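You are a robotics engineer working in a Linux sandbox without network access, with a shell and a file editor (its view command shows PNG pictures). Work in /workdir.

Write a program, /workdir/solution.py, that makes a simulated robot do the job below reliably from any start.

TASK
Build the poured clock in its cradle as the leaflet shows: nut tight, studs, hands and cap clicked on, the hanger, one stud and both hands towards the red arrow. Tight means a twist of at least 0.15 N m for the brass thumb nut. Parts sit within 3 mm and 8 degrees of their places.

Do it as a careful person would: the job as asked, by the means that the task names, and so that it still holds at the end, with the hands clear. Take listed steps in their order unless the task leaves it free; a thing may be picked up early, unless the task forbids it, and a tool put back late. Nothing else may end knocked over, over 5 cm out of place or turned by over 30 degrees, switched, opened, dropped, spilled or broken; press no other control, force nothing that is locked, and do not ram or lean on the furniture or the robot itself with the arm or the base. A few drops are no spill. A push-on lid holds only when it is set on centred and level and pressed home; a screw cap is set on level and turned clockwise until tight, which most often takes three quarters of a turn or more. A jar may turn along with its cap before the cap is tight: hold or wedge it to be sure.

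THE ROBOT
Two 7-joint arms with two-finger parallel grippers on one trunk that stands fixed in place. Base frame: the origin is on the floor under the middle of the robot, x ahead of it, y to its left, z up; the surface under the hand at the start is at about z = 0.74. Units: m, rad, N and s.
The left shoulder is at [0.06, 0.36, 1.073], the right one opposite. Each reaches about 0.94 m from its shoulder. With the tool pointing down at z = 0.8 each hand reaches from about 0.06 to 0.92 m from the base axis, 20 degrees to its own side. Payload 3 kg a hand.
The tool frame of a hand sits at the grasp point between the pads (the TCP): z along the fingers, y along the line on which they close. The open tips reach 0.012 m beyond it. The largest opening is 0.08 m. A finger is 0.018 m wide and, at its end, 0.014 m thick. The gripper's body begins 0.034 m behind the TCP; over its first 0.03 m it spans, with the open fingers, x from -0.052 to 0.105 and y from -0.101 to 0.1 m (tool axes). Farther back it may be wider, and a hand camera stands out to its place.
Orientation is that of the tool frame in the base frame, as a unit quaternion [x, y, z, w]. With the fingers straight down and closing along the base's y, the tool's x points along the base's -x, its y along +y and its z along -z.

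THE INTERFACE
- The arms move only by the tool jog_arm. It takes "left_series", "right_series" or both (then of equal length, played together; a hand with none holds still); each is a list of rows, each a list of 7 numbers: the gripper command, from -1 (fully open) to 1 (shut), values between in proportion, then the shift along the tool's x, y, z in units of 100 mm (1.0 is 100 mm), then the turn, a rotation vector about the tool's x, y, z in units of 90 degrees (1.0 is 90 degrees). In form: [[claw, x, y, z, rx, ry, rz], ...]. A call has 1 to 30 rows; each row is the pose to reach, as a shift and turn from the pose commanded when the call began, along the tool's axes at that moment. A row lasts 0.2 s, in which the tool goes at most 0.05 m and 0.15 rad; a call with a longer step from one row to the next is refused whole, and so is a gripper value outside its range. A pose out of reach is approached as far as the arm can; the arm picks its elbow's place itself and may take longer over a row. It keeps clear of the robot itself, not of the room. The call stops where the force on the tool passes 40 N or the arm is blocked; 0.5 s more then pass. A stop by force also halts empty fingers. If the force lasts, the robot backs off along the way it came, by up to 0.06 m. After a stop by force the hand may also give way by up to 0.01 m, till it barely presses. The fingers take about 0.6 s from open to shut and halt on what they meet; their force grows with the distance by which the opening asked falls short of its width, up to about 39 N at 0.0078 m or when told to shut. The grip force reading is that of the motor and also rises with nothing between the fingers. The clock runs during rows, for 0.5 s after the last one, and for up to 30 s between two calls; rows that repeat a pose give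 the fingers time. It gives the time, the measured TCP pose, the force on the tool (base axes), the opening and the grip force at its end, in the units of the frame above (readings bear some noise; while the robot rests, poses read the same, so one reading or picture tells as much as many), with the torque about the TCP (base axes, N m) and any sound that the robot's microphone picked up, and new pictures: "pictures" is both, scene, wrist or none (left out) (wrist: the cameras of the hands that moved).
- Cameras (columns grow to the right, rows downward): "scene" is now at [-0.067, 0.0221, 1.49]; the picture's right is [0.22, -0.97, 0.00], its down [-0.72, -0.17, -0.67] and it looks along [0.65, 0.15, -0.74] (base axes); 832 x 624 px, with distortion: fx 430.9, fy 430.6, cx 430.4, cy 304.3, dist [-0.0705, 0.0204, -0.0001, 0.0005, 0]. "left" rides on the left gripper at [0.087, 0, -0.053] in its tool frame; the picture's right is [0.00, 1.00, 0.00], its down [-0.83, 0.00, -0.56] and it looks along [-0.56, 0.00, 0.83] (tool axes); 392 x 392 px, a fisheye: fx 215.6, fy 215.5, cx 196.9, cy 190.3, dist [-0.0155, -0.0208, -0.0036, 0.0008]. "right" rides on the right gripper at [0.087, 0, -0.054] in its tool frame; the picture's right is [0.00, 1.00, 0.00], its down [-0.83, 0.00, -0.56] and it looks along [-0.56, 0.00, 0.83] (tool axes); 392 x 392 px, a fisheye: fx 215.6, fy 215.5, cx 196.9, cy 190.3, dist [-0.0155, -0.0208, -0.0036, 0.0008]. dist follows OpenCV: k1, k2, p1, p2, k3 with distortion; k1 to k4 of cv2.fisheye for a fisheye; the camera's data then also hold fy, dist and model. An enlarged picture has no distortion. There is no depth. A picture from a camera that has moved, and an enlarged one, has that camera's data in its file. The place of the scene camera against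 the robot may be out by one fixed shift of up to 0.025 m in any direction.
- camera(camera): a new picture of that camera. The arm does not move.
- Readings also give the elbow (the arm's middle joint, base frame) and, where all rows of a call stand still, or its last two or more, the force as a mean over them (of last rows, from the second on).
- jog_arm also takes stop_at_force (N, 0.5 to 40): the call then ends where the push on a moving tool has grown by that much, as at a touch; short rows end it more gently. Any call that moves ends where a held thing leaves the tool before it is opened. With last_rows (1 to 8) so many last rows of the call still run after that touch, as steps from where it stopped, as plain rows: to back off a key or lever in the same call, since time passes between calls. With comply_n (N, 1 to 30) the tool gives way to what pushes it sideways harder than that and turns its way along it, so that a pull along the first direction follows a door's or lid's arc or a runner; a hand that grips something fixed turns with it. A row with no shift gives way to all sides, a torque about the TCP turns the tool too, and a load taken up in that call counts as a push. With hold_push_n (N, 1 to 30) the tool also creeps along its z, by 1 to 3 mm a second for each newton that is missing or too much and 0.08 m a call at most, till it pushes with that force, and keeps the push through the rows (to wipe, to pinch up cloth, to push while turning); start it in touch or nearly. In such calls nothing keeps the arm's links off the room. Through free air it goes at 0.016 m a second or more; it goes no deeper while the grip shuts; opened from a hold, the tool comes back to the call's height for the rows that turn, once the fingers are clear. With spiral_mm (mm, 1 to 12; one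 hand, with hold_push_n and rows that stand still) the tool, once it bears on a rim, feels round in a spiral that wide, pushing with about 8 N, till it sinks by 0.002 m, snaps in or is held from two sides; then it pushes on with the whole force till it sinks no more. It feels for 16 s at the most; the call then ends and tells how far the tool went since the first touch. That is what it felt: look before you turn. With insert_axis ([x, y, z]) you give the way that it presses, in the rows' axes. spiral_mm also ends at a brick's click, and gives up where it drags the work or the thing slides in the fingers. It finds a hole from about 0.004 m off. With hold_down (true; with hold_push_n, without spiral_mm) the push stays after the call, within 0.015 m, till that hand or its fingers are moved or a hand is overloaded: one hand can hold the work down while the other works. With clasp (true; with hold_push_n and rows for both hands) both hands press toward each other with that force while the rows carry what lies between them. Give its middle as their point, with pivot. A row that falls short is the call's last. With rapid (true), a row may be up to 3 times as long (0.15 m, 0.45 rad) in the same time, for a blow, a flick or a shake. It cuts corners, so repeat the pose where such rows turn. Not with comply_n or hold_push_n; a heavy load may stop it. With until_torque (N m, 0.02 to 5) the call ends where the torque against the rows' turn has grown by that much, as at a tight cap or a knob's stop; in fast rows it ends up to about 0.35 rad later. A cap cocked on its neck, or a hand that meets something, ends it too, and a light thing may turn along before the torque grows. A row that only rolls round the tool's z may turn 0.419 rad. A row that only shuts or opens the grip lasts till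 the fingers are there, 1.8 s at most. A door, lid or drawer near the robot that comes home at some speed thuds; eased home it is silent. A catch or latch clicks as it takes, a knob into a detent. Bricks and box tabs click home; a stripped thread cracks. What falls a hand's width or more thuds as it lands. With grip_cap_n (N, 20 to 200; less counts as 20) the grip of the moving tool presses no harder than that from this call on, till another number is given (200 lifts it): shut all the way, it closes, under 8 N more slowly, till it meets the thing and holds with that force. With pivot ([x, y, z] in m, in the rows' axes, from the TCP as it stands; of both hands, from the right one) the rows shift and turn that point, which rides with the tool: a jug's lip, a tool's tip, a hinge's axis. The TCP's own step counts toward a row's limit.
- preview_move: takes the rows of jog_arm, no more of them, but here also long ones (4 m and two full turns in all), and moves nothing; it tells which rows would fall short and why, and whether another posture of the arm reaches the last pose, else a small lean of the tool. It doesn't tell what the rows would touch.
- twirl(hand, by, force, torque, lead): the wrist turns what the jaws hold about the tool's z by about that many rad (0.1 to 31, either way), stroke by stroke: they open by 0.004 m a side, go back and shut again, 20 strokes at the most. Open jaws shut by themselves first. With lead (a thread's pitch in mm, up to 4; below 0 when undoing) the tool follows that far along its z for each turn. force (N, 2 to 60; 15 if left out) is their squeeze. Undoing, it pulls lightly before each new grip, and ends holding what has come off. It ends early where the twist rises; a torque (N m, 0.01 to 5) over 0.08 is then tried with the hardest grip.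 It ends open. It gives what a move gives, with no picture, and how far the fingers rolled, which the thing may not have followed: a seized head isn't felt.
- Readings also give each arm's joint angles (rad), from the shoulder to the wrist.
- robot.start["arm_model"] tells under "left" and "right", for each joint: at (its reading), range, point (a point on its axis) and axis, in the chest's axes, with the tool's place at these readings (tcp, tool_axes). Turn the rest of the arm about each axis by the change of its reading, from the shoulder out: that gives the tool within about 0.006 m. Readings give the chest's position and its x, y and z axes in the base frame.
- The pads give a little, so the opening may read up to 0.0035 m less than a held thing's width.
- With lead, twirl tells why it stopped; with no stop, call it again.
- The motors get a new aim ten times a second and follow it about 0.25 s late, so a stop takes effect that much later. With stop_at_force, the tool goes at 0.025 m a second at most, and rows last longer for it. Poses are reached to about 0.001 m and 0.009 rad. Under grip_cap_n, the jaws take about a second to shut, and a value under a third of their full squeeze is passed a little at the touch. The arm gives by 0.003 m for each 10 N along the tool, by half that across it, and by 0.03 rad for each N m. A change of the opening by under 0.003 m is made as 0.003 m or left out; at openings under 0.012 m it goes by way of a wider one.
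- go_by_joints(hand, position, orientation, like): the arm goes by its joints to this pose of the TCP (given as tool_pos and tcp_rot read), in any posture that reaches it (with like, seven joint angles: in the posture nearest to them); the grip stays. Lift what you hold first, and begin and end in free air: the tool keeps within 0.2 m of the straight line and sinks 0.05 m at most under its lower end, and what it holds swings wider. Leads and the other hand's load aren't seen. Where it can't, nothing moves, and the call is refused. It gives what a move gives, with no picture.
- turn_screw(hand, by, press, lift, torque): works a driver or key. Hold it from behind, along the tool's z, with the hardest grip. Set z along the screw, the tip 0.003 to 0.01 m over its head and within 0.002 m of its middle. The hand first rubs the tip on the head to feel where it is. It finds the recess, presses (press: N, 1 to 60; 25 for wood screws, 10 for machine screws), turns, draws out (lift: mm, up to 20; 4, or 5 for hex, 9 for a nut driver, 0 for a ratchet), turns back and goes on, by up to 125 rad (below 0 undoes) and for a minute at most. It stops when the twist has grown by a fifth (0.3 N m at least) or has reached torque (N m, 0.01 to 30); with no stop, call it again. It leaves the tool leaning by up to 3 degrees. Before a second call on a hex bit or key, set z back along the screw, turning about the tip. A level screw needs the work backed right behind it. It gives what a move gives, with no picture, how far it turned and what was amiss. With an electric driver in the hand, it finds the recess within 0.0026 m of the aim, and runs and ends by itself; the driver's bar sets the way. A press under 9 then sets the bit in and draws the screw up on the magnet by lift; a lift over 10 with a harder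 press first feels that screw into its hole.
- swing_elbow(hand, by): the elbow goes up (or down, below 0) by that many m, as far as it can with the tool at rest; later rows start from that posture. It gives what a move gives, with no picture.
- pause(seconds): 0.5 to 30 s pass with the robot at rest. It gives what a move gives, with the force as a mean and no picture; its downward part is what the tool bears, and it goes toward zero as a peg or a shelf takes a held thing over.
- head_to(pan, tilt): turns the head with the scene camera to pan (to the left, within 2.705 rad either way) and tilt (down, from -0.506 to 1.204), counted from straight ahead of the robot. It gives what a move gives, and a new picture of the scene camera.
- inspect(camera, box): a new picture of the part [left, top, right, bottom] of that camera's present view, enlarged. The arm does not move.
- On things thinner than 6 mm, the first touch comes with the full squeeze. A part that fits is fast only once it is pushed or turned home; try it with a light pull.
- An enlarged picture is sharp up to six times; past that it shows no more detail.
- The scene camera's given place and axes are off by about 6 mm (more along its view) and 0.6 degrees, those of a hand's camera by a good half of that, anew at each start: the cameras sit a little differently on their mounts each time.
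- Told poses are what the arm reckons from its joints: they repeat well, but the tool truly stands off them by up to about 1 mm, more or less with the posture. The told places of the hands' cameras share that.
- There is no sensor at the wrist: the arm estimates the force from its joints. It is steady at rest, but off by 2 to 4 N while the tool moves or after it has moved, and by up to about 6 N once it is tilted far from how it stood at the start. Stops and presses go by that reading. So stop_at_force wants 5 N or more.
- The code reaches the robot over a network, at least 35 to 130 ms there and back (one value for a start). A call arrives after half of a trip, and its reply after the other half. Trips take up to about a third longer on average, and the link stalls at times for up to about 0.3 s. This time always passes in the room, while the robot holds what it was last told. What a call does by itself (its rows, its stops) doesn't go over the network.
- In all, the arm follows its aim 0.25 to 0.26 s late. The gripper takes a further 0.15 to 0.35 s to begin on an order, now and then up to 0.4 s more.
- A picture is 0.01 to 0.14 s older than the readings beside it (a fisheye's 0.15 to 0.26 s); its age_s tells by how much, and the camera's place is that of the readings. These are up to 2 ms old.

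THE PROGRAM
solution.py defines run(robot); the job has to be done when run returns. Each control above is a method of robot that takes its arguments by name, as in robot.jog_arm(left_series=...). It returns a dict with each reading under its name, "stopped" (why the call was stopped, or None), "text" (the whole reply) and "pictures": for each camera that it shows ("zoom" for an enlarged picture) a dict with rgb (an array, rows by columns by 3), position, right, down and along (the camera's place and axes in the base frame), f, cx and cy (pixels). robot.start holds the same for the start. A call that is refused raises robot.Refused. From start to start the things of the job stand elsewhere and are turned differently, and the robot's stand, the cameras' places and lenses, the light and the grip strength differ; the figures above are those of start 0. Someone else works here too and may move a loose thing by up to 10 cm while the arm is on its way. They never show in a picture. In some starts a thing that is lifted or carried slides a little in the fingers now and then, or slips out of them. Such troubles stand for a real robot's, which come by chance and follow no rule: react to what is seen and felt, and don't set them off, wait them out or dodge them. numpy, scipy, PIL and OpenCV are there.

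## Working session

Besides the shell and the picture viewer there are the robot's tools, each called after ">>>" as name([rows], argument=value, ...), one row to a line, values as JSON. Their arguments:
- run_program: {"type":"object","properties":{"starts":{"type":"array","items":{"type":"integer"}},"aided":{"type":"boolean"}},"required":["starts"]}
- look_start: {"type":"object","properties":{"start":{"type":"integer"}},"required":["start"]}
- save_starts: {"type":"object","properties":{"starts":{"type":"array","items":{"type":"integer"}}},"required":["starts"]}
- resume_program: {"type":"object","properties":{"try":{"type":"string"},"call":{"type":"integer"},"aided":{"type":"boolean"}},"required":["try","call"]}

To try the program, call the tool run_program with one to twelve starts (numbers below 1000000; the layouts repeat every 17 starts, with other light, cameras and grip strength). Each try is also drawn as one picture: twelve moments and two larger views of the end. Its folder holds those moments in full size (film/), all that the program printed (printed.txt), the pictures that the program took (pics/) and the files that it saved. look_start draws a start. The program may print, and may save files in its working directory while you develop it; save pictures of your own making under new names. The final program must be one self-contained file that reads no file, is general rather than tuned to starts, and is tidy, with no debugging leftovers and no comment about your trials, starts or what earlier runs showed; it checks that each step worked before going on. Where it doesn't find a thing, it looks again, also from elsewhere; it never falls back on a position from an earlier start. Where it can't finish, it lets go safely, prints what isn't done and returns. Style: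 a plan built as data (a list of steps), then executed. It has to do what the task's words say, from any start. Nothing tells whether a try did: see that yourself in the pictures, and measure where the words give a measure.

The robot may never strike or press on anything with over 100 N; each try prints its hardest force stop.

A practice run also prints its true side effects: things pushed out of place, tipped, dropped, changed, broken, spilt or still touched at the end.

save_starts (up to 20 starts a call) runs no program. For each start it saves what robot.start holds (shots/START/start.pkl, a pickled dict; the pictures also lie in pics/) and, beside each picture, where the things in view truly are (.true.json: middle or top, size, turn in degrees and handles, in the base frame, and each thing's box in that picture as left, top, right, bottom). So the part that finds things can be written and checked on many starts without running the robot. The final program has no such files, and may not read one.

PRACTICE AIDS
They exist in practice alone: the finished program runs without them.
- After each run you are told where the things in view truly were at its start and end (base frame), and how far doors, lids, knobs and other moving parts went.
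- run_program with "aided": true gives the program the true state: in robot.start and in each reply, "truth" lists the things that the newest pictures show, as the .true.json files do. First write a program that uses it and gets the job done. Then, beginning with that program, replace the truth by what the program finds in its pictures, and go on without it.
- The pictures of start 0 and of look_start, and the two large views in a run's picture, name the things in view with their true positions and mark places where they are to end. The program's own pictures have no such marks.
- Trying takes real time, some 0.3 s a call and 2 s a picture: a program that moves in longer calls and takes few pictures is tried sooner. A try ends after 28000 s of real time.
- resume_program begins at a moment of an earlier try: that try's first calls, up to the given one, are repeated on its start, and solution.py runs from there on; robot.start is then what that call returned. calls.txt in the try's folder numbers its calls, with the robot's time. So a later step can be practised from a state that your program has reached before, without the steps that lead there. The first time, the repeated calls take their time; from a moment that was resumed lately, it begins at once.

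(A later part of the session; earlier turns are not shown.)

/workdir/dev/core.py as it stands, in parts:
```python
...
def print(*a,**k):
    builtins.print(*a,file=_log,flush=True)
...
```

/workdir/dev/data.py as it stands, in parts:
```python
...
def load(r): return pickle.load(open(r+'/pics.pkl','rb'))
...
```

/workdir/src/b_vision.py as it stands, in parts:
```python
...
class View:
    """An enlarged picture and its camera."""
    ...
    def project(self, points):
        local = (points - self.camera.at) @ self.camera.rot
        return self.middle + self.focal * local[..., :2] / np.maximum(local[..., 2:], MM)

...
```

```bash
cd /workdir; cat src/d_arm.py; cat dev/hook0.py; cat dev/cal.py dev/data.py dev/vis.py
```

```text
# ---------------------------------------------------------------- the arms

TIP = 12.3 * MM  # how far the fingers reach beyond the TCP
WIDEST = 0.08
FULL_STRETCH = 0.715  # from the shoulder to the wrist


def hand_points(opening, margin):
    """Points all over a hand with this opening, grown by the margin at the fingers (tool frame)."""
    half, grown = opening / 2 / MM, margin / MM
    fingers = [block(np.linspace(-9 - grown, 9 + grown, 7), side * (half + np.linspace(0, thick + grown, 5)), [z])
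               for side in (-1, 1) for z, thick in ((TIP / MM, 14), (3, 15), (-6, 17), (-20, 25))]
    body = [block([-32, 0, 32], np.linspace(-102, 102, 13), [-39, -90]),
            block([-54], [-45, -15, 15, 45], [-46, -90]), block([60, 80, 101], [-35, 0, 35], [-50, -90]),
            drum(75, -140, -200, -260, count=10)]
    return np.vstack(fingers + body)


class Chain:
    """The joints of one arm, to tell which poses it reaches."""

    def __init__(self, model, chest):
        self.rest = np.array(model["at"])
        self.low, self.high = np.array(model["range"]).T
        self.axes = np.array(model["axis"]) @ chest.rot.T
        self.points = chest(model["point"])
        self.tool = chest @ Pose(model["tcp"], np.array(model["tool_axes"]).T)

    def forward(self, joints):
        moved, points, axes = Pose(), [], []
        for point, axis, angle in zip(self.points, self.axes, joints - self.rest):
            points.append(moved(point))
            axes.append(moved.rot @ axis)
            rot = turn(*axis * angle)
            moved = moved @ Pose(point - rot @ point, rot)
        tool = moved @ self.tool
        return tool, np.hstack([np.cross(axes, tool.at - points), axes]).T

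    def solve(self, pose, joints, rounds):
        """Joint angles for a pose, starting from the given ones, and by how much they miss it."""
        for _ in range(rounds):
            tool, jacobian = self.forward(joints)
            error = np.r_[pose.at - tool.at, rotvec(pose.rot @ tool.rot.T)]
            inverse = jacobian.T @ np.linalg.inv(jacobian @ jacobian.T + 1e-4 * np.eye(6))
            ease = np.maximum(0, self.low + 0.3 - joints) - np.maximum(0, joints - self.high + 0.3)
            step = inverse @ error + 0.3 * (ease - inverse @ jacobian @ ease)
            joints = np.clip(joints + step * min(1, 0.4 / (abs(step).max() + 1e-9)), self.low, self.high)
        return joints, norm(error[:3]) + 0.1 * norm(error[3:])


class Arm:
    """One arm with its gripper. It keeps track of the commanded pose, from which rows are counted."""

    def __init__(self, rig, side):
        self.rig, self.side = rig, side
        start = rig.robot.start
        self.chain = Chain(start["arm_model"][side], Pose(start["chest position"], np.array(start["chest axes"]).T))
        self.shoulder = self.chain.points[0]
        rest = self.chain.tool
        self.middle_twist = (bearing(-rest.rot[:, 0]) - bearing(rest.at - self.shoulder) + self.chain.axes[6, 2]
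                             * ((self.chain.low[6] + self.chain.high[6]) / 2 - self.chain.rest[6]))
        outward = np.sign(self.shoulder[1])
        self.parking = Pose([0.34, outward * 0.5, rig.table + 0.27], attitude(outward * 15 * DEG))
        self.opening = self.reading("grip_width")
        self.take_measured()

    def reading(self, name):
        return self.rig.readings[f"{self.side}_{name}"]

    @property
    def pose(self):
        return Pose(self.reading("tool_pos"), Rotation.from_quat(self.reading("tcp_rot")).as_matrix())

    @property
    def force(self):
        return np.array(self.reading("ft_force"))

    def take_measured(self):
        self.aim, self.doubt, self.samples = self.pose, np.inf, 0

    def polar(self, pose):
        """A pose as distance, azimuth, height, twist and swing about this shoulder."""
        offset = pose.at - self.shoulder
        rot = turn(z=-bearing(offset)) @ pose.rot @ DOWN
        swing = np.cross(UP, rot[:, 2])
        swing *= np.arctan2(norm(swing), rot[2, 2]) / max(norm(swing), 1e-9)
        twist = self.middle_twist + wrap(bearing(turn(*-swing) @ rot[:, 0]) - self.middle_twist)
        return np.array([norm(offset[:2]), bearing(offset), offset[2], twist, *swing[:2]])

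    def arc(self, start, end, count, pull_in=0.0):
        """Poses from one to the other that stay within the range of the wrist."""
        first, last = self.polar(start), self.polar(end)
        poses = []
        for share in np.linspace(0, 1, count + 1)[1:]:
            distance, azimuth, height, twist, *swing = first + (last - first) * share
            place = self.shoulder + (distance - pull_in * np.sin(np.pi * share)) * level(azimuth) + height * UP
            poses.append(Pose(place, turn(z=azimuth) @ turn(*swing) @ attitude(twist)))
        return poses

    def stretch(self, pose):
        x, y, z = pose.inverse(self.shoulder)
        return np.hypot(np.hypot(x, y) - 0.088, z + 0.207)

    def strain(self, pose):
        """How awkward a pose is for this arm: near 0 when easy, infinite when out of reach."""
        stretch, twist = self.stretch(pose), abs(self.polar(pose)[3] - self.middle_twist)
        if stretch > FULL_STRETCH or twist > 158 * DEG:
            return np.inf
        return (max(0, stretch - 0.68) / 0.025) ** 2 + (max(0, twist - 110 * DEG) / (45 * DEG)) ** 2

    def reaches(self, pose):
        if np.isinf(self.strain(pose)):
            return False
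        joints = self.chain.rest
        for between in self.arc(self.chain.tool, pose, 5):
            joints, _ = self.chain.solve(between, joints, 3)
        joints, miss = self.chain.solve(pose, joints, 12)
        return miss < 2 * MM and min((joints - self.chain.low).min(), (self.chain.high - joints).min()) > 0.12

    def follow(self, poses, openings=None, touching=False, **options):
        """Goes through the poses, a row for each, and returns the last reply."""
        rows = list(zip(poses, openings or [self.opening] * len(poses)))
        travelled = norm(poses[-1].at - self.aim.at)
        while rows:
            count = 15 if len(rows) > 15 and norm(np.ptp([self.polar(pose)[3] for pose, _ in rows[:30]])) > 2.5 else 30
            batch, rows = rows[:count], rows[count:]
            series = []
            for pose, opening in batch:
                step = self.aim.inverse @ pose
                series.append([float(np.clip(1 - 2 * opening / WIDEST, -1, 1)), *(10 * step.at).tolist(),
                               *(rotvec(step.rot) / (90 * DEG)).tolist()])
            reply = self.rig.call("jog_arm", **{f"{self.side}_series": series}, **options)
            self.aim, self.opening = batch[-1]
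            if reply["stopped"]:
                self.take_measured()
                if not touching:
                    raise Trouble(f"the {self.side} arm was stopped: {reply['stopped']}")
                return reply
        if not touching:
            self.settle(travelled)
        return reply

    def settle(self, travelled):
        """In free air the measured pose scatters about the commanded one, so it corrects the account."""
        measured = self.pose
        miss, twist = measured.at - self.aim.at, rotvec(measured.rot @ self.aim.rot.T)
        if np.isfinite(self.doubt) and (norm(miss) > 6 * MM or norm(twist) > 2 * DEG):
            self.take_measured()
            raise Trouble(f"the {self.side} arm fell short")
        self.samples = min(self.samples + 1, 6)
        self.doubt = min(self.doubt, 1.0) + (0.003 * travelled) ** 2
        gain = self.doubt / (self.doubt + (0.45 * MM) ** 2)
        self.doubt *= 1 - gain
        self.aim = Pose(self.aim.at + gain * miss, turn(*twist / self.samples) @ self.aim.rot)

    def line(self, start, end, step):
        swing = rotvec(end.rot @ start.rot.T)
        count = int(max(norm(end.at - start.at) / step, norm(swing) / min(0.12, 5 * step))) + 1
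        return [Pose(start.at + (end.at - start.at) * share, turn(*swing * share) @ start.rot)
                for share in np.linspace(0, 1, count + 1)[1:]]

    def move(self, pose, opening=None, step=0.03, rest=1, **options):
        """Goes straight to a pose and stays there for some rows."""
        self.opening = self.opening if opening is None else opening
        return self.follow(self.line(self.aim, pose, step) + [pose] * rest, **options)

    def grip(self, opening, **options):
        """Sets the opening and returns the width that the fingers came to."""
        self.move(self.aim, opening, rest=0, **options)
        return self.reading("grip_width")


# ---- dev only
import pickle, builtins, time, traceback
np.set_printoptions(precision=4, suppress=True, linewidth=200)
_log=open('log.txt','w')
def log(*a): builtins.print(*a,file=_log,flush=True)
PICS=[]
def truth(r,name): return [t for t in r['truth'] if name in t['name']]
class Rig:
    def __init__(s,robot):
        s.robot,s.readings,s.table=robot,robot.start,0.74
        s.arms=[Arm(s,'left'),Arm(s,'right')]
    def call(s,name,**k):
        r=getattr(s.robot,name)(**k)
        if 'left_tool_pos' in r: s.readings=r
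        return r
    def zoom(s,cam,box,tag):
        r=s.call('inspect',camera=cam,box=[int(round(v)) for v in box]); p=r['pictures']['zoom']
        p.update(tag=tag,cam=cam,truth=r.get('truth'))
        if cam!='scene': p['w']=s.readings[cam+'_grip_width']
        PICS.append(p); return p
    def look(s,arm,P,radius,tag):
        q=arm.pose.inverse(P)-np.array([0.087,0,-0.053])
        c=np.array([q[1],q@[-0.8262,0,-0.5633],q@[-0.5633,0,0.8262]])
        r=np.hypot(c[0],c[1]); t=np.arctan2(r,c[2])
        uv=np.array([196,192])+215.6*t*(1-0.0155*t*t-0.0208*t**4)*c[:2]/max(r,1e-9); w=min(190,max(33,215.6*np.arctan(radius/np.linalg.norm(c))))
        uv=np.clip(uv,w,392-w)
        return s.zoom(arm.side,[*(uv-w),*(uv+w)],tag)
def go(arm,pose,opening=None):
    if opening is not None: arm.opening=opening
    a,b=arm.aim,pose
    way=[]
    if norm((a.at-b.at)[:2])>0.08:
        a2=Pose([*a.at[:2],max(a.at[2],0.87)],a.rot); b2=Pose([*b.at[:2],max(b.at[2],0.87)],b.rot)
        d=abs(arm.polar(a2)-arm.polar(b2)); n=int(max(np.hypot(d[0],d[2])/0.035+d[1]*0.85/0.04,(d[1]+d[3]+np.hypot(d[4],d[5]))/0.13))+1
        way=arm.line(a,a2,0.04)+arm.arc(a2,b2,n)+arm.line(b2,b,0.04)
    else: way=arm.line(a,b,0.04)
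    try: arm.follow(way+[pose]*2)
    except Trouble as e: log('TROUBLE',e,arm.pose.at,pose.at,arm.stretch(pose),arm.reading('joint angles'))
    log(arm.side,pose.at,((arm.pose.at-pose.at)*1000).round(1),round(arm.stretch(pose),3),arm.reading('joint angles'))
def stations(arm,P,heights):
    az=bearing(P-arm.shoulder); out=[]
    for h,side in zip(heights,(-0.025,0.025)):
        for back in np.arange(0,0.2,0.01):
            p=Pose(P+h*UP-back*level(az)+side*level(az+np.pi/2),attitude(az,min(20*DEG,back*4)))
            if arm.stretch(p)<0.705: break
        out.append(p)
    return out
def run(robot):
    rig=Rig(robot); L,R=rig.arms
    try:
        for A in (L,R):
            go(A,A.parking,0.08); rig.zoom(A.side,[96,165,296,365],'pads'); A.grip(0.02); A.move(A.aim); rig.zoom(A.side,[156,220,236,300],'pads'); A.grip(0.08)
        r=rig.call('head_to',pan=0.0,tilt=0.80); c=r['pictures']['scene']; c.update(tag='scene',cam='scene',truth=r['truth']); PICS.append(c)
        def uv(P):
            q=np.array([c['right'],c['down'],c['along']])@(np.array(P)-c['position']); r2=(q[0]**2+q[1]**2)/q[2]**2
            return np.array([c['cx'],c['cy']])+c['f']*q[:2]/q[2]*(1+c['dist'][0]*r2+c['dist'][1]*r2*r2)
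        for y0,y1 in ((0.68,-0.02),(0.08,-0.62)):
            p=np.array([uv([x,y,0.74]) for x in (0.28,1.0) for y in (y0,y1)]); rig.zoom('scene',[*p.min(0),*p.max(0)],'tile')
        T={(t['name'],tuple(t['centre'])):t for p in PICS[-3:] for t in p['truth']}; T=list(T.values()); c['all']=T
        for name,A,rad,hs in (('cradle',L,0.12,(0.13,0.09)),('movement',L,0.07,(0.11,0.08)),('poured',L,0.11,(0.13,0.09)),('nut',R,0.032,(0.075,0.045)),('stud',R,0.027,(0.075,0.045)),('cap',R,0.027,(0.075,0.045)),('yellow',R,0.045,(0.075,0.045)),('white',R,0.055,(0.075,0.045))):
            if name=='nut': go(L,L.parking)
            for t in [t for t in T if name in t['name']]:
                P=np.array(t['centre'])
                for p in stations(A,P,hs):
                    go(A,p); rig.look(A,P,rad,name)['thing']=t
    except Exception: log(traceback.format_exc())
    finally:
        pickle.dump(PICS,open('pics.pkl','wb')); pickle.dump(dict(robot.start),open('start.pkl','wb'))
from vis import *
exec(src('a_base.py','b_vision.py','c_parts.py'))
def mounts(r):
    st=pickle.load(open(r+'/start.pkl','rb')); out={}
    for side in ('left','right'):
        tool=Pose(st[side+'_tool_pos'],Rotation.from_quat(st[side+'_tcp_rot']).as_matrix())
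        c=st['pictures'][side]; out[side]=tool.inverse@View(c).camera
    return out
def pads(d=(0,0,0)):
    edges=[[(8.3,41.5,9.05),(8.3,46.5,9.05)],[(8.7,48.75,8),(8.7,48.9,-4.5)],[(7.5,48,-6),(-7.5,47.85,-6)],[(-8.6,46,-5.93),(-8.6,42,-5.93)]]
    return [('dark',MM*((np.array(e)+d)*[1,s,1])[::s]) for e in edges for s in (1,-1)]
def views(r,d=(1.0,0,0.3)):
    P=load(r); M=mounts(r); C={}
    for k,side in ((0,'left'),(2,'right')):
        v=View(P[k]); v.camera=M[side]; S=pads(d)
        f=observe(v,S,guess(Pose(),4,(0.35,0.01,0.35))); C[side]=f.pose.inverse
        assert f.support>0.65,f.support; SUP.append(f.support)
    for p in P[4:]:
        v=p['view']=View(p)
        if p['cam']!='scene':
            p['tool']=tool=v.camera@M[p['cam']].inverse; v.camera=tool@C[p['cam']]@M[p['cam']]
    return P
def ortho(v,rgb,pose,xs,ys,res):
    X,Y=np.meshgrid(np.arange(*xs,res),np.arange(*ys,res)); pts=pose(np.dstack([X,Y,0*X])*MM)
    return cv2.remap(rgb,v.project(pts).astype(np.float32),None,cv2.INTER_CUBIC)

SUP=[]
import pickle, glob, re
RUNS=sorted(glob.glob('/workdir/runs/025_*')+glob.glob('/workdir/runs/026_*'),key=lambda s:int(s.split('start')[1]))
def load(r): return pickle.load(open(r+'/pics.pkl','rb'))
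def num(r): return int(r.split('start')[1])
import numpy as np, cv2, pickle
np.set_printoptions(precision=2, suppress=True, linewidth=200)
src=lambda *n: '\n'.join(open('/workdir/src/'+k).read() for k in n)
from data import *
from mont import mont
def draw(view, shape, pose, rgb, color=(0,255,0), k=2):
    im=cv2.resize(rgb,None,fx=k,fy=k,interpolation=cv2.INTER_CUBIC) if rgb.shape[0]==view.rgb.shape[0] else rgb
    o=view.outline(shape,pose)
    for p in view.project(o.points):
        if abs(p).max()<3000: cv2.circle(im,tuple(((p+0.5)*k-0.5).round().astype(int).tolist()),1,color,-1)
    return im
```

```bash
cd /workdir; cat dev/face_ok.py dev/core.py; cat dev/t7.py dev/t8.py dev/t9.py dev/t10.py dev/mont.py dev/lg
```

```text
def vec(a): return np.array([np.cos(a),np.sin(a),0])
def att(phi,slope): return [phi+np.pi/2,0,-(np.pi/2-slope)]
def tcp(contact,phi,slope,w,depth):
    u=vec(phi); z=u*np.cos(slope)-UP*np.sin(slope); y=u*np.sin(slope)+UP*np.cos(slope)
    return contact+y*w/2+z*(depth-0.012)
def run(robot):
    b=Bot(robot); L,R=b.left,b.right; s=robot.start
    fc=np.array([0.676,0.331,0.782]); nest=np.array([0.7095,0.040,0]); hc=rad(194); hf=rad(-97)
    def show(c,tag,r=0.045):
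        p=b.look('left',c,r,tag); T=[t for t in p['truth'] if 'poured' in t['name']]; print([(t['centre'],t['tilt'],t['yaw']) for t in T]); return T[0]
    try:
        phi=rad(-70); u=vec(phi)
        L.go(L.p-0.035*vec(rad(-60)),step=0.01)
        rim=np.array([fc[0],fc[1],0.779])-0.075*u
        P=tcp(rim-[0,0,0.003],phi,rad(39),0.08,0.018)
        L.go(P-0.04*u,att(phi,rad(39)),step=0.01); L.go(P,step=0.004,stop_at_force=6); show(rim,'under')
        piv=rim+0.13*u; way=[]
        for t in np.linspace(0,1,13):
            a=rad(8)*t; sl=rad(39+2*t); w=0.08+(0.021-0.08)*t
            c=piv+0.13*(-u*np.cos(a)+UP*np.sin(a))
            way.append((tcp(c,phi,sl,w,0.018),np.array(att(phi,sl)),w))
        L.follow(way); show(L.p,'lever')
        L.go(width=0.0,tag='clamp'); show(L.p,'clamp')
        way=[]
        for t in np.linspace(0,1,13)[1:]:
            a=rad(8+15*t); sl=rad(41-18*t); w=(0.006+0.018*np.sin(sl-a))/np.cos(sl-a)
            c=piv+0.13*(-u*np.cos(a)+UP*np.sin(a))
            way.append((tcp(c,phi,sl,w,0.018),np.array(att(phi,sl)),0.0))
        for k in range(2):
            L.follow(way[k*6:k*6+6],tag='clamp'); show(L.p,'align')
        L.go(L.p+[0,0,0.06],step=0.01,tag='lift'); L.go(None,att(phi,rad(17)),astep=0.03); show(L.p+0.07*u,'lift',0.1)
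        b.call('pause',seconds=5); T=show(L.p+0.07*u,'lift',0.1)
        off=L.measured()[1].T@(np.array(T['centre'])-L.measured()[0]); print('off',off)
        assert L.read('grip_width')>0.003
        b.scene=b.call('camera',camera='scene')['pictures']['scene']
        b.look('scene',fc,0.16,'stand')
        phi2=rad(-76); A=att(phi2,rad(18)); u=vec(phi2)
        L.go(np.array([nest[0],nest[1],0.87])-attitude(*A)@off,A,step=0.02,astep=0.05,tag='carry')
        L.go(np.array([nest[0],nest[1],0.826])-attitude(*A)@off,step=0.01,tag='hover'); b.look('scene',nest+[0,0,0.8],0.14,'hover'); show(nest+[0,0,0.815],'hover',0.03)
        L.go(np.array([nest[0],nest[1],0.811])-attitude(*A)@off,step=0.002,stop_at_force=5,tag='onpin'); b.look('scene',nest+[0,0,0.8],0.14,'onpin')
        p0=L.p.copy(); sl=rad(18); y=u*np.sin(sl)+UP*np.cos(sl); z=u*np.cos(sl)-UP*np.sin(sl); c0=p0-0.003*y-0.006*z
        r0=np.linalg.norm((c0-nest)[:2]); way=[]
        for t in np.linspace(0,1,21)[1:]:
            w=min(0.08,0.008+0.072*t*1.3); sl=rad(18+20*max(0,(t-0.4)/0.6))
            c=nest-u*(r0+0.004*t); c[2]=c0[2]+(0.782-c0[2])*t
            P=tcp(c,phi2,sl,w,0.018); P[2]=max(P[2],0.752+0.1*np.cos(sl)-0.043*np.sin(sl))
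            way.append((P,np.array(att(phi2,sl)),w))
        for k in range(4):
            L.follow(way[k*5:k*5+5],tag='lower'); show(L.p+0.04*u-[0,0,0.02],'lower',0.06)
        L.go(L.p-0.04*u,step=0.005); L.go(L.p+[0,0,0.1]-0.03*u); p=b.look('scene',nest+[0,0,0.8],0.14,'end'); print(truth(p,'poured'),truth(p,'movem'))
    finally: b.save()
import numpy as np, pickle, cv2
from scipy.spatial.transform import Rotation
np.set_printoptions(precision=4, suppress=True, linewidth=200)
import builtins
_log=open('log.txt','w')
def print(*a,**k):
    builtins.print(*a,file=_log,flush=True)
UP=np.array([0,0,1.0])
rad=np.radians
def turn(v): return Rotation.from_rotvec(v).as_matrix()
def rotvec(R): return Rotation.from_matrix(R).as_rotvec()
def attitude(yaw, pitch=0.0, roll=0.0):
    """pitch>0: fingers point along heading (camera side down). roll>0: fingers point to the left of heading"""
    return turn([0,0,yaw]) @ turn([0,-pitch,0]) @ turn([roll,0,0]) @ np.diag([-1.0,1,-1])
def truth(r,name): return [t for t in r['truth'] if name in t['name']]
class Arm:
    def __init__(s,bot,side):
        s.bot,s.side=bot,side
        s.p,s.R=s.measured(); s.n=1; s.width=0.08
        s.ang=s.angles(s.R,0.0)
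    def angles(s,R,near):
        y,p,r=Rotation.from_matrix(R@np.diag([-1.0,1,-1])).as_euler('ZYX')
        return np.array([near+(y-near+np.pi)%(2*np.pi)-np.pi,-p,r])
    def read(s,k): return s.bot.last[f'{s.side}_{k}']
    def measured(s): return np.array(s.read('tool_pos')), Rotation.from_quat(s.read('tcp_rot')).as_matrix()
    def resync(s):
        s.p,s.R=s.measured(); s.n=0; s.ang=s.angles(s.R,s.ang[0])
    def row(s,p,R,w):
        return [float(np.clip(1-w/0.04,-1,1)),*(s.R.T@(p-s.p)*10),*(rotvec(s.R.T@R)/(np.pi/2))]
    def go(s,p=None,ang=None,width=None,step=0.045,astep=0.12,hold=0,n=None,free=True,tag='',**opt):
        p=s.p.copy() if p is None else np.array(p,float); a0=s.ang.copy(); p0=s.p.copy(); w0=s.width
        ang=a0 if ang is None else np.array(list(ang)+[0]*(3-len(ang)),float)
        width=w0 if width is None else width
        n=n or max(1,int(np.ceil(max(np.linalg.norm(p-p0)/step,np.linalg.norm(ang-a0)/astep))))
        way=[(p0+(p-p0)*t,a0+(ang-a0)*t,width) for t in np.minimum(np.arange(1,n+hold+1)/n,1)]
        return s.follow(way,free,tag,**opt)
    def follow(s,way,free=True,tag='',**opt):
        while way:
            part=[]
            for w in way[:30]:
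                if part and np.linalg.norm(w[1]-s.ang)>2.8: break
                part.append(w)
            way=way[len(part):]
            r=s.bot.call('jog_arm',**{s.side+'_series':[s.row(q,attitude(*a),w) for q,a,w in part]},**opt)
            s.p,s.ang,s.width=part[-1][0].copy(),part[-1][1].copy(),part[-1][2]; s.R=attitude(*s.ang)
            p1,R1=s.measured(); e=p1-s.p
            extra=[l for l in r['text'].split('\n') if not l.startswith(('time','left_','right_','chest','head','left joints','right joints'))]
            print(len(s.bot.calls),tag,s.side[0],p1,'e',(e*1000).round(1),'a',np.degrees(s.angles(R1,s.ang[0])).round(1),'F',s.read('ft_force'),'w',s.read('grip_width'),s.read('grip_force'),*extra)
            if r['stopped'] or 'hold_push_n' in opt or np.linalg.norm(e)>0.004 and free:
                s.resync(); return r
            if free and not way:
                s.n=min(s.n+1,5); k=1/s.n
                s.p=s.p+k*e; s.R=turn(k*rotvec(R1@s.R.T))@s.R
        return r
class Bot:
    def __init__(s,robot):
        s.robot=robot; s.last=robot.start if 'left_tool_pos' in robot.start else robot.pause(seconds=0.5); s.calls=[]; s.pics=[]
        s.left,s.right=Arm(s,'left'),Arm(s,'right')
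    def call(s,name,**k):
        r=getattr(s.robot,name)(**k); s.calls.append(name)
        if 'left_tool_pos' in r: s.last=r
        return r
    def zoom(s,cam,box,tag=''):
        r=s.call('inspect',camera=cam,box=[int(round(v)) for v in box]); p=r['pictures']['zoom']
        p['tag']=tag; p['cam']=cam; p['truth']=r.get('truth')
        if cam!='scene': p['tool']=getattr(s,cam).measured()
        s.pics.append(p); return p
    def look(s,h,P,radius,tag=''):
        if h=='scene':
            c=s.scene; q=np.array([c['right'],c['down'],c['along']])@(P-c['position']); r2=(q[0]**2+q[1]**2)/q[2]**2
            uv=np.array([c['cx'],c['cy']])+c['f']*q[:2]/q[2]*(1+c['dist'][0]*r2+c['dist'][1]*r2*r2); w=c['f']*radius/q[2]
            return s.zoom(h,[uv[0]-w,uv[1]-w*.75,uv[0]+w,uv[1]+w*.75],tag)
        p,R=getattr(s,h).measured(); q=R.T@(np.array(P)-p)-np.array([0.087,0,-0.053])
        c=np.array([q[1],q@[-0.8262,0,-0.5633],q@[-0.5633,0,0.8262]])
        r=np.hypot(c[0],c[1]); t=np.arctan2(r,c[2])
        uv=np.array([196,192])+215.6*t*(1-0.0155*t*t-0.0208*t**4)*c[:2]/max(r,1e-9); w=215.6*radius/np.linalg.norm(c)
        return s.zoom(h,[max(0,uv[0]-w),max(0,uv[1]-w),min(392,uv[0]+w),min(392,uv[1]+w)],tag)
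    def save(s): pickle.dump(s.pics,open('pics.pkl','wb'))
from cal import *
import time
def stud_guesses(p):
    rots=[np.eye(3),turn(x=np.pi)]+[turn(z=a)@turn(y=np.pi/2) for a in np.arange(12)*np.pi/6]
    return [guess(Pose(p-r[:,2]*4.5*MM,r),(2,2,2),(.3,.3,.3) if i<2 else (.5,.5,10)) for i,r in enumerate(rots)]
def tilts(pose,angle,n,sh,sy):
    return [guess(pose,sh,(4,4,sy))]+[guess(Pose(pose.at,turn(*level(a)*angle)@pose.rot),sh,(6,6,sy)) for a in np.arange(n)*2*np.pi/n]
rng=np.random.default_rng(0); ims=[];tags=[]
for r in RUNS:
    P=views(r)
    for a,b in zip(P[7::2],P[8::2]):
        t=a['thing']; k=a['tag']; V=[a['view'],b['view']]; c=np.array(t['centre']); t0=time.time()
        if k=='stud':
            S=SHAPES[k]; e=likeliest(V,S,[guess(Pose(c+rng.normal(0,.003,3)),(6,6,5),.1)])
            G=stud_guesses(e.pose([0,0,4.5*MM])); A=[likeliest(V,S,[g]) for g in G]; e=likeliest(V,S,G); cen=e.pose([0,0,.002])
            sups=[A[0].support,A[1].support,max(x.support for x in A[2:])]
            if t['tilt']>0 or e.pose.tilt>.1 or sorted(sups)[-1]-sorted(sups)[-2]<0.12:
                print(num(r),k,t['tilt'],round(e.pose.tilt/DEG),(cen-c)*1000,np.array(sups),round(time.time()-t0,2)); ims.append(draw(V[1],S,e.pose,b['rgb'])[150:650,150:650]); tags.append(num(r))
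        if k=='nut':
            S=SHAPES[k]; e=likeliest(V,S,tilts(Pose(c+rng.normal(0,.003,3)-.004*UP),26*DEG,6,(6,6,4),.1))
            print(num(r),k,t['tilt'],round(e.pose.tilt/DEG,1),(e.pose([0,0,.0045])-c)*1000,round(e.support,2),round(time.time()-t0,2))
        if k=='movement':
            S=SHAPES[k]; p=c+rng.normal(0,.003,3)-.024*UP
            e=likeliest(V,S,[guess(flat(p,y*DEG),(8,8,4),(6,6,6)) for y in range(0,90,15)])
            q=round(wrap((t['yaw']+90)*DEG-e.pose.yaw)/(np.pi/2)); pose=e.pose@flat((0,0,0),q*np.pi/2)
            print(num(r),k,t['tilt'],round(e.pose.tilt/DEG,1),(pose([0.009,0,.024])-c)*1000,round(wrap((t['yaw']+90)*DEG-pose.yaw)/DEG,1),round(e.support,2),round(time.time()-t0,2))
mont(ims[:18],'/tmp/m.png',6,300,tags)
from cal import *
import time
def stud_guesses(p):
    rots=[np.eye(3)]+[turn(z=a)@turn(y=np.pi/2) for a in np.arange(12)*np.pi/6]
    return [guess(Pose(p-r[:,2]*4.5*MM,r),(2,2,2),(.3,.3,.3) if i<1 else (.5,.5,10)) for i,r in enumerate(rots)]
rng=np.random.default_rng(0); ims=[];tags=[]; R={0:[],180:[]}
for r in RUNS:
    P=views(r)
    for a,b in zip(P[7::2],P[8::2]):
        t=a['thing']; k=a['tag']; V=[a['view'],b['view']]; c=np.array(t['centre']); t0=time.time()
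        if k=='stud':
            S=SHAPES[k]; e=likeliest(V,S,[guess(Pose(c+rng.normal(0,.003,3)),(6,6,5),.1)])
            if t['tilt']==90:
                for p in (a,b):
                    e2=likeliest([p['view']],S,stud_guesses(e.pose([0,0,4.5*MM])))
                    ims.append(draw(p['view'],S,e2.pose,p['rgb'])[150:650,150:650]); tags.append(f'{num(r)} {e2.support:.2f}')
            else:
                out=[]
                for v in V:
                    pts=np.vstack([drum(q,9,count=24) for q in (1,2,3,4)]); px=v.project(e.pose(pts)).astype(np.float32)
                    g=np.log(cv2.remap(v.rgb,px[None],None,cv2.INTER_LINEAR)[0].sum(1)); A=np.c_[pts[:,:2],np.ones(len(g))]
                    out.append((g-A@np.linalg.lstsq(A,g,rcond=None)[0]).std())
                R[t['tilt']].append(out)
print(np.array(R[0]).max(0)*100,np.array(R[0]).mean(0)*100,np.array(R[180])*100)
mont(ims,'/tmp/m.png',4,450,tags)
from cal import *
ims=[]
for r in RUNS:
    P=load(r); T=P[4]['all']; V=[View(P[5]),View(P[6])]
    if num(r) in (22,25):
        X,Y=np.meshgrid(np.arange(1.05,0.28,-0.001),np.arange(0.68,-0.62,-0.001),indexing='ij'); pts=np.dstack([X,Y,0*X+0.749])
        o=[cv2.remap(v.rgb,v.project(pts).astype(np.float32),None,cv2.INTER_LINEAR) for v in V]
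        im=np.where((Y>0.03)[...,None],o[0],o[1]); tab=np.median(im[(X>0.35)&(X<0.9)&(abs(Y)<0.5)],0); print(tab)
        n=im/tab; R,G,B=cv2.split(n)
        ims.append(np.hstack([np.clip(n*140,0,255),cv2.applyColorMap(np.clip((1-G/R)*600,0,255).astype(np.uint8),cv2.COLORMAP_TURBO)[...,::-1]])[100:620])
        ims.append(np.hstack([cv2.applyColorMap(np.clip((1-B/np.maximum(R,G))*255,0,255).astype(np.uint8),cv2.COLORMAP_TURBO)[...,::-1],cv2.applyColorMap(np.clip(B*128,0,255).astype(np.uint8),cv2.COLORMAP_TURBO)[...,::-1]])[100:620])
cv2.imwrite('/tmp/m.png',cv2.resize(np.vstack(ims).astype(np.uint8),None,fx=.75,fy=.75,interpolation=cv2.INTER_AREA)[...,::-1])
import json,glob
for f in glob.glob('/workdir/shots/0/pics/*scene*.true.json'): print([t for t in json.load(open(f)) if 'leaf' in str(t)] if isinstance(json.load(open(f)),list) else [t for t in json.load(open(f)).get('things',[]) if 'leaf' in str(t)])
print([t for t in T if 'leaf' in t['name']])
c=P[4]; im=c['rgb']
def hit(u,v,z):
    d=np.array([(u-c['cx'])/c['f'],(v-c['cy'])/c['f']]); r2=d@d; d=d/(1+c['dist'][0]*r2); ray=np.array([c['right'],c['down'],c['along']]).T@np.r_[d,1]; return c['position']+ray*(z-c['position'][2])/ray[2]
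m=(im.min(2)>190)[:300,300:600].astype(np.uint8); n,l,st,_=cv2.connectedComponentsWithStats(cv2.morphologyEx(m,cv2.MORPH_CLOSE,np.ones((5,5)))); k=st[1:,4].argmax()+1; x,y,w,h,_=st[k]; print(hit(300+x+w/2,y,1.005),hit(300+x+w/2,y+h,0.74))
from cal import *
for r in RUNS[:14]:
    P=views(r); V=[p['view'] for p in P if p['tag']=='poured']; t=[p['thing'] for p in P if p['tag']=='poured'][0]
    e=likeliest(V,SHAPES['face'],[guess(Pose(np.array(t['centre'])-.003*UP),5,(.3,.3,.01))]); out=[]
    for v in V:
        best=[]
        for R in np.arange(68,74,.5):
            px=v.project(e.pose(drum(R,6,count=720))).astype(np.float32); b=cv2.remap(cv2.GaussianBlur(v.rgb[...,2],(0,0),1.5),px[None],None,cv2.INTER_LINEAR)[0]
            prof=np.sort(np.log(b).reshape(4,-1),0)[:3].mean(0); prof=sum(np.roll(prof,k) for k in range(-2,3))/5
            best.append((prof.min(),R,wrap(prof.argmin()*.5-t['yaw'],90),np.sort(prof)[14]-prof.min()))
        out.append(np.array(min(best)))
    print(num(r),*out)
import sys, pickle, numpy as np, cv2
def mont(ims, out, cols=3, size=500, tags=None):
    rows=(len(ims)+cols-1)//cols
    W=np.zeros((rows*size,cols*size,3),np.uint8)
    for i,im in enumerate(ims):
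        k=size/max(im.shape[:2]); s=cv2.resize(im,None,fx=k,fy=k,interpolation=cv2.INTER_AREA if k<1 else cv2.INTER_CUBIC)[:size,:size]
        s=np.ascontiguousarray(s)
        if tags: cv2.putText(s,str(tags[i]),(3,14),0,0.5,(255,0,255),1)
        W[i//cols*size:i//cols*size+s.shape[0],i%cols*size:i%cols*size+s.shape[1]]=s
    cv2.imwrite(out,W[...,::-1])
if __name__=='__main__':
    P=pickle.load(open(sys.argv[1],'rb')); idx=eval(sys.argv[2]); 
    mont([P[i]['rgb'] for i in idx],'/tmp/m.png',int(sys.argv[3]),int(sys.argv[4]),[f"{i} {P[i].get('tag')}" for i in idx])
#!/bin/bash
d=${1:-$(ls -d /workdir/runs/* | tail -1)}
cat $d/log.txt | tr -s ' ' | sed -e 's/stops so far: [0-9]*, the hardest at [0-9]* N//' -e 's/the force on the tool changed by as much as was asked[^)]*)*/touch/' -e "s/'size': [^]]*], //g" | cut -c1-${W:-330}
```

View /workdir/start0/pics/000_scene.png

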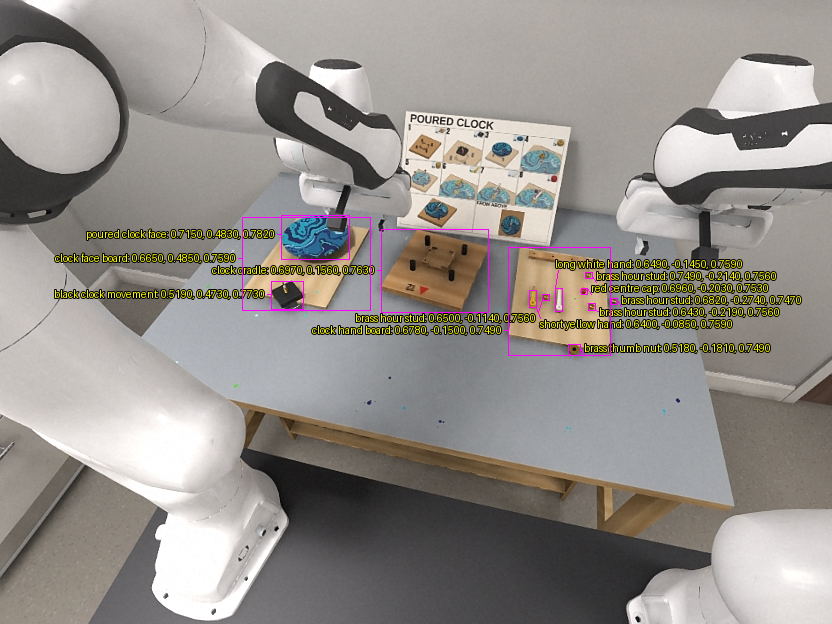

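```bash
cd /workdir/dev; cat > t11.py <<'EOF'
from cal import *
ims=[]
for r in RUNS:
    P=load(r); T=P[4]['all']; V=[View(P[5]),View(P[6])]
    X,Y=np.meshgrid(np.arange(1.05,0.28,-0.001),np.arange(0.68,-0.62,-0.001),indexing='ij'); pts=np.dstack([X,Y,0*X+0.749])
    o=[cv2.remap(v.rgb,v.project(pts).astype(np.float32),None,cv2.INTER_LINEAR) for v in V]
    im=np.where((Y>0.03)[...,None],o[0],o[1]); tab=np.median(im[(X>0.35)&(X<0.9)&(abs(Y)<0.5)],0)
    n=np.clip(im/tab*140,0,255).astype(np.uint8); cv2.putText(n,str(num(r)),(10,60),0,2,(255,0,255),3)
    ims.append(cv2.resize(n,None,fx=.5,fy=.5,interpolation=cv2.INTER_AREA))
    print(num(r),P[5]['rgb'].shape,round(P[5]['f']),V[0].camera.at)
ims.append(0*ims[0])
cv2.imwrite('/tmp/m.png',np.vstack([np.hstack(ims[i:i+3]) for i in range(0,15,3)])[...,::-1])
for t in T: print(t)
EOF
python3 t11.py
```

```text
0 (627, 832, 3) 923 [-0.06 -0.    1.49]
11 (627, 832, 3) 924 [-0.06  0.    1.49]
18 (627, 832, 3) 921 [-0.06 -0.    1.49]
19 (627, 832, 3) 925 [-0.06  0.    1.49]
20 (627, 832, 3) 923 [-0.06  0.    1.49]
21 (627, 832, 3) 924 [-0.06  0.    1.49]
22 (627, 832, 3) 926 [-0.06  0.    1.49]
23 (627, 832, 3) 924 [-0.06 -0.    1.49]
24 (627, 832, 3) 926 [-0.06  0.    1.49]
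25 (627, 832, 3) 924 [-0.06 -0.    1.49]
26 (627, 832, 3) 921 [-0.06 -0.    1.49]
27 (627, 832, 3) 922 [-0.06 -0.    1.49]
29 (627, 832, 3) 924 [-0.06  0.    1.49]
32 (627, 832, 3) 921 [-0.06  0.    1.49]
{'name': 'clock cradle', 'centre': [0.741, -0.081, 0.763], 'size': [0.2, 0.23, 0.046], 'yaw': 160.0, 'tilt': 0, 'foot_top_z': [0.74, 0.786]}
{'name': 'black clock movement', 'centre': [0.621, 0.129, 0.773], 'size': [0.056, 0.074, 0.048], 'yaw': -173.0, 'tilt': 0, 'foot_top_z': [0.749, 0.796]}
{'name': 'poured clock face', 'centre': [0.766, 0.26, 0.782], 'size': [0.17, 0.17, 0.006], 'yaw': -82.0, 'tilt': 0, 'foot_top_z': [0.779, 0.785]}
{'name': 'brass thumb nut', 'centre': [0.684, -0.314, 0.753], 'size': [0.023, 0.023, 0.009], 'yaw': -167.0, 'tilt': 0, 'foot_top_z': [0.749, 0.758]}
{'name': 'brass hour stud', 'centre': [0.813, -0.486, 0.747], 'size': [0.013, 0.013, 0.014], 'yaw': -30.0, 'tilt': 180, 'foot_top_z': [0.74, 0.754]}
{'name': 'brass hour stud', 'centre': [0.867, -0.398, 0.756], 'size': [0.013, 0.013, 0.014], 'yaw': 32.0, 'tilt': 0, 'foot_top_z': [0.749, 0.763]}
{'name': 'brass hour stud', 'centre': [0.759, -0.397, 0.756], 'size': [0.013, 0.013, 0.014], 'yaw': -141.0, 'tilt': 0, 'foot_top_z': [0.749, 0.763]}
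{'name': 'brass hour stud', 'centre': [0.794, -0.426, 0.756], 'size': [0.013, 0.013, 0.014], 'yaw': -117.0, 'tilt': 0, 'foot_top_z': [0.749, 0.763]}
{'name': 'short yellow hand', 'centre': [0.74, -0.285, 0.759], 'size': [0.016, 0.052, 0.004], 'yaw': -90.0, 'tilt': 0, 'foot_top_z': [0.757, 0.761]}
{'name': 'long white hand', 'centre': [0.749, -0.345, 0.759], 'size': [0.016, 0.07, 0.004], 'yaw': -90.0, 'tilt': 0, 'foot_top_z': [0.757, 0.761]}
{'name': 'red centre cap', 'centre': [0.805, -0.302, 0.753], 'size': [0.013, 0.013, 0.009], 'yaw': -47.0, 'tilt': 0, 'foot_top_z': [0.749, 0.758]}
```

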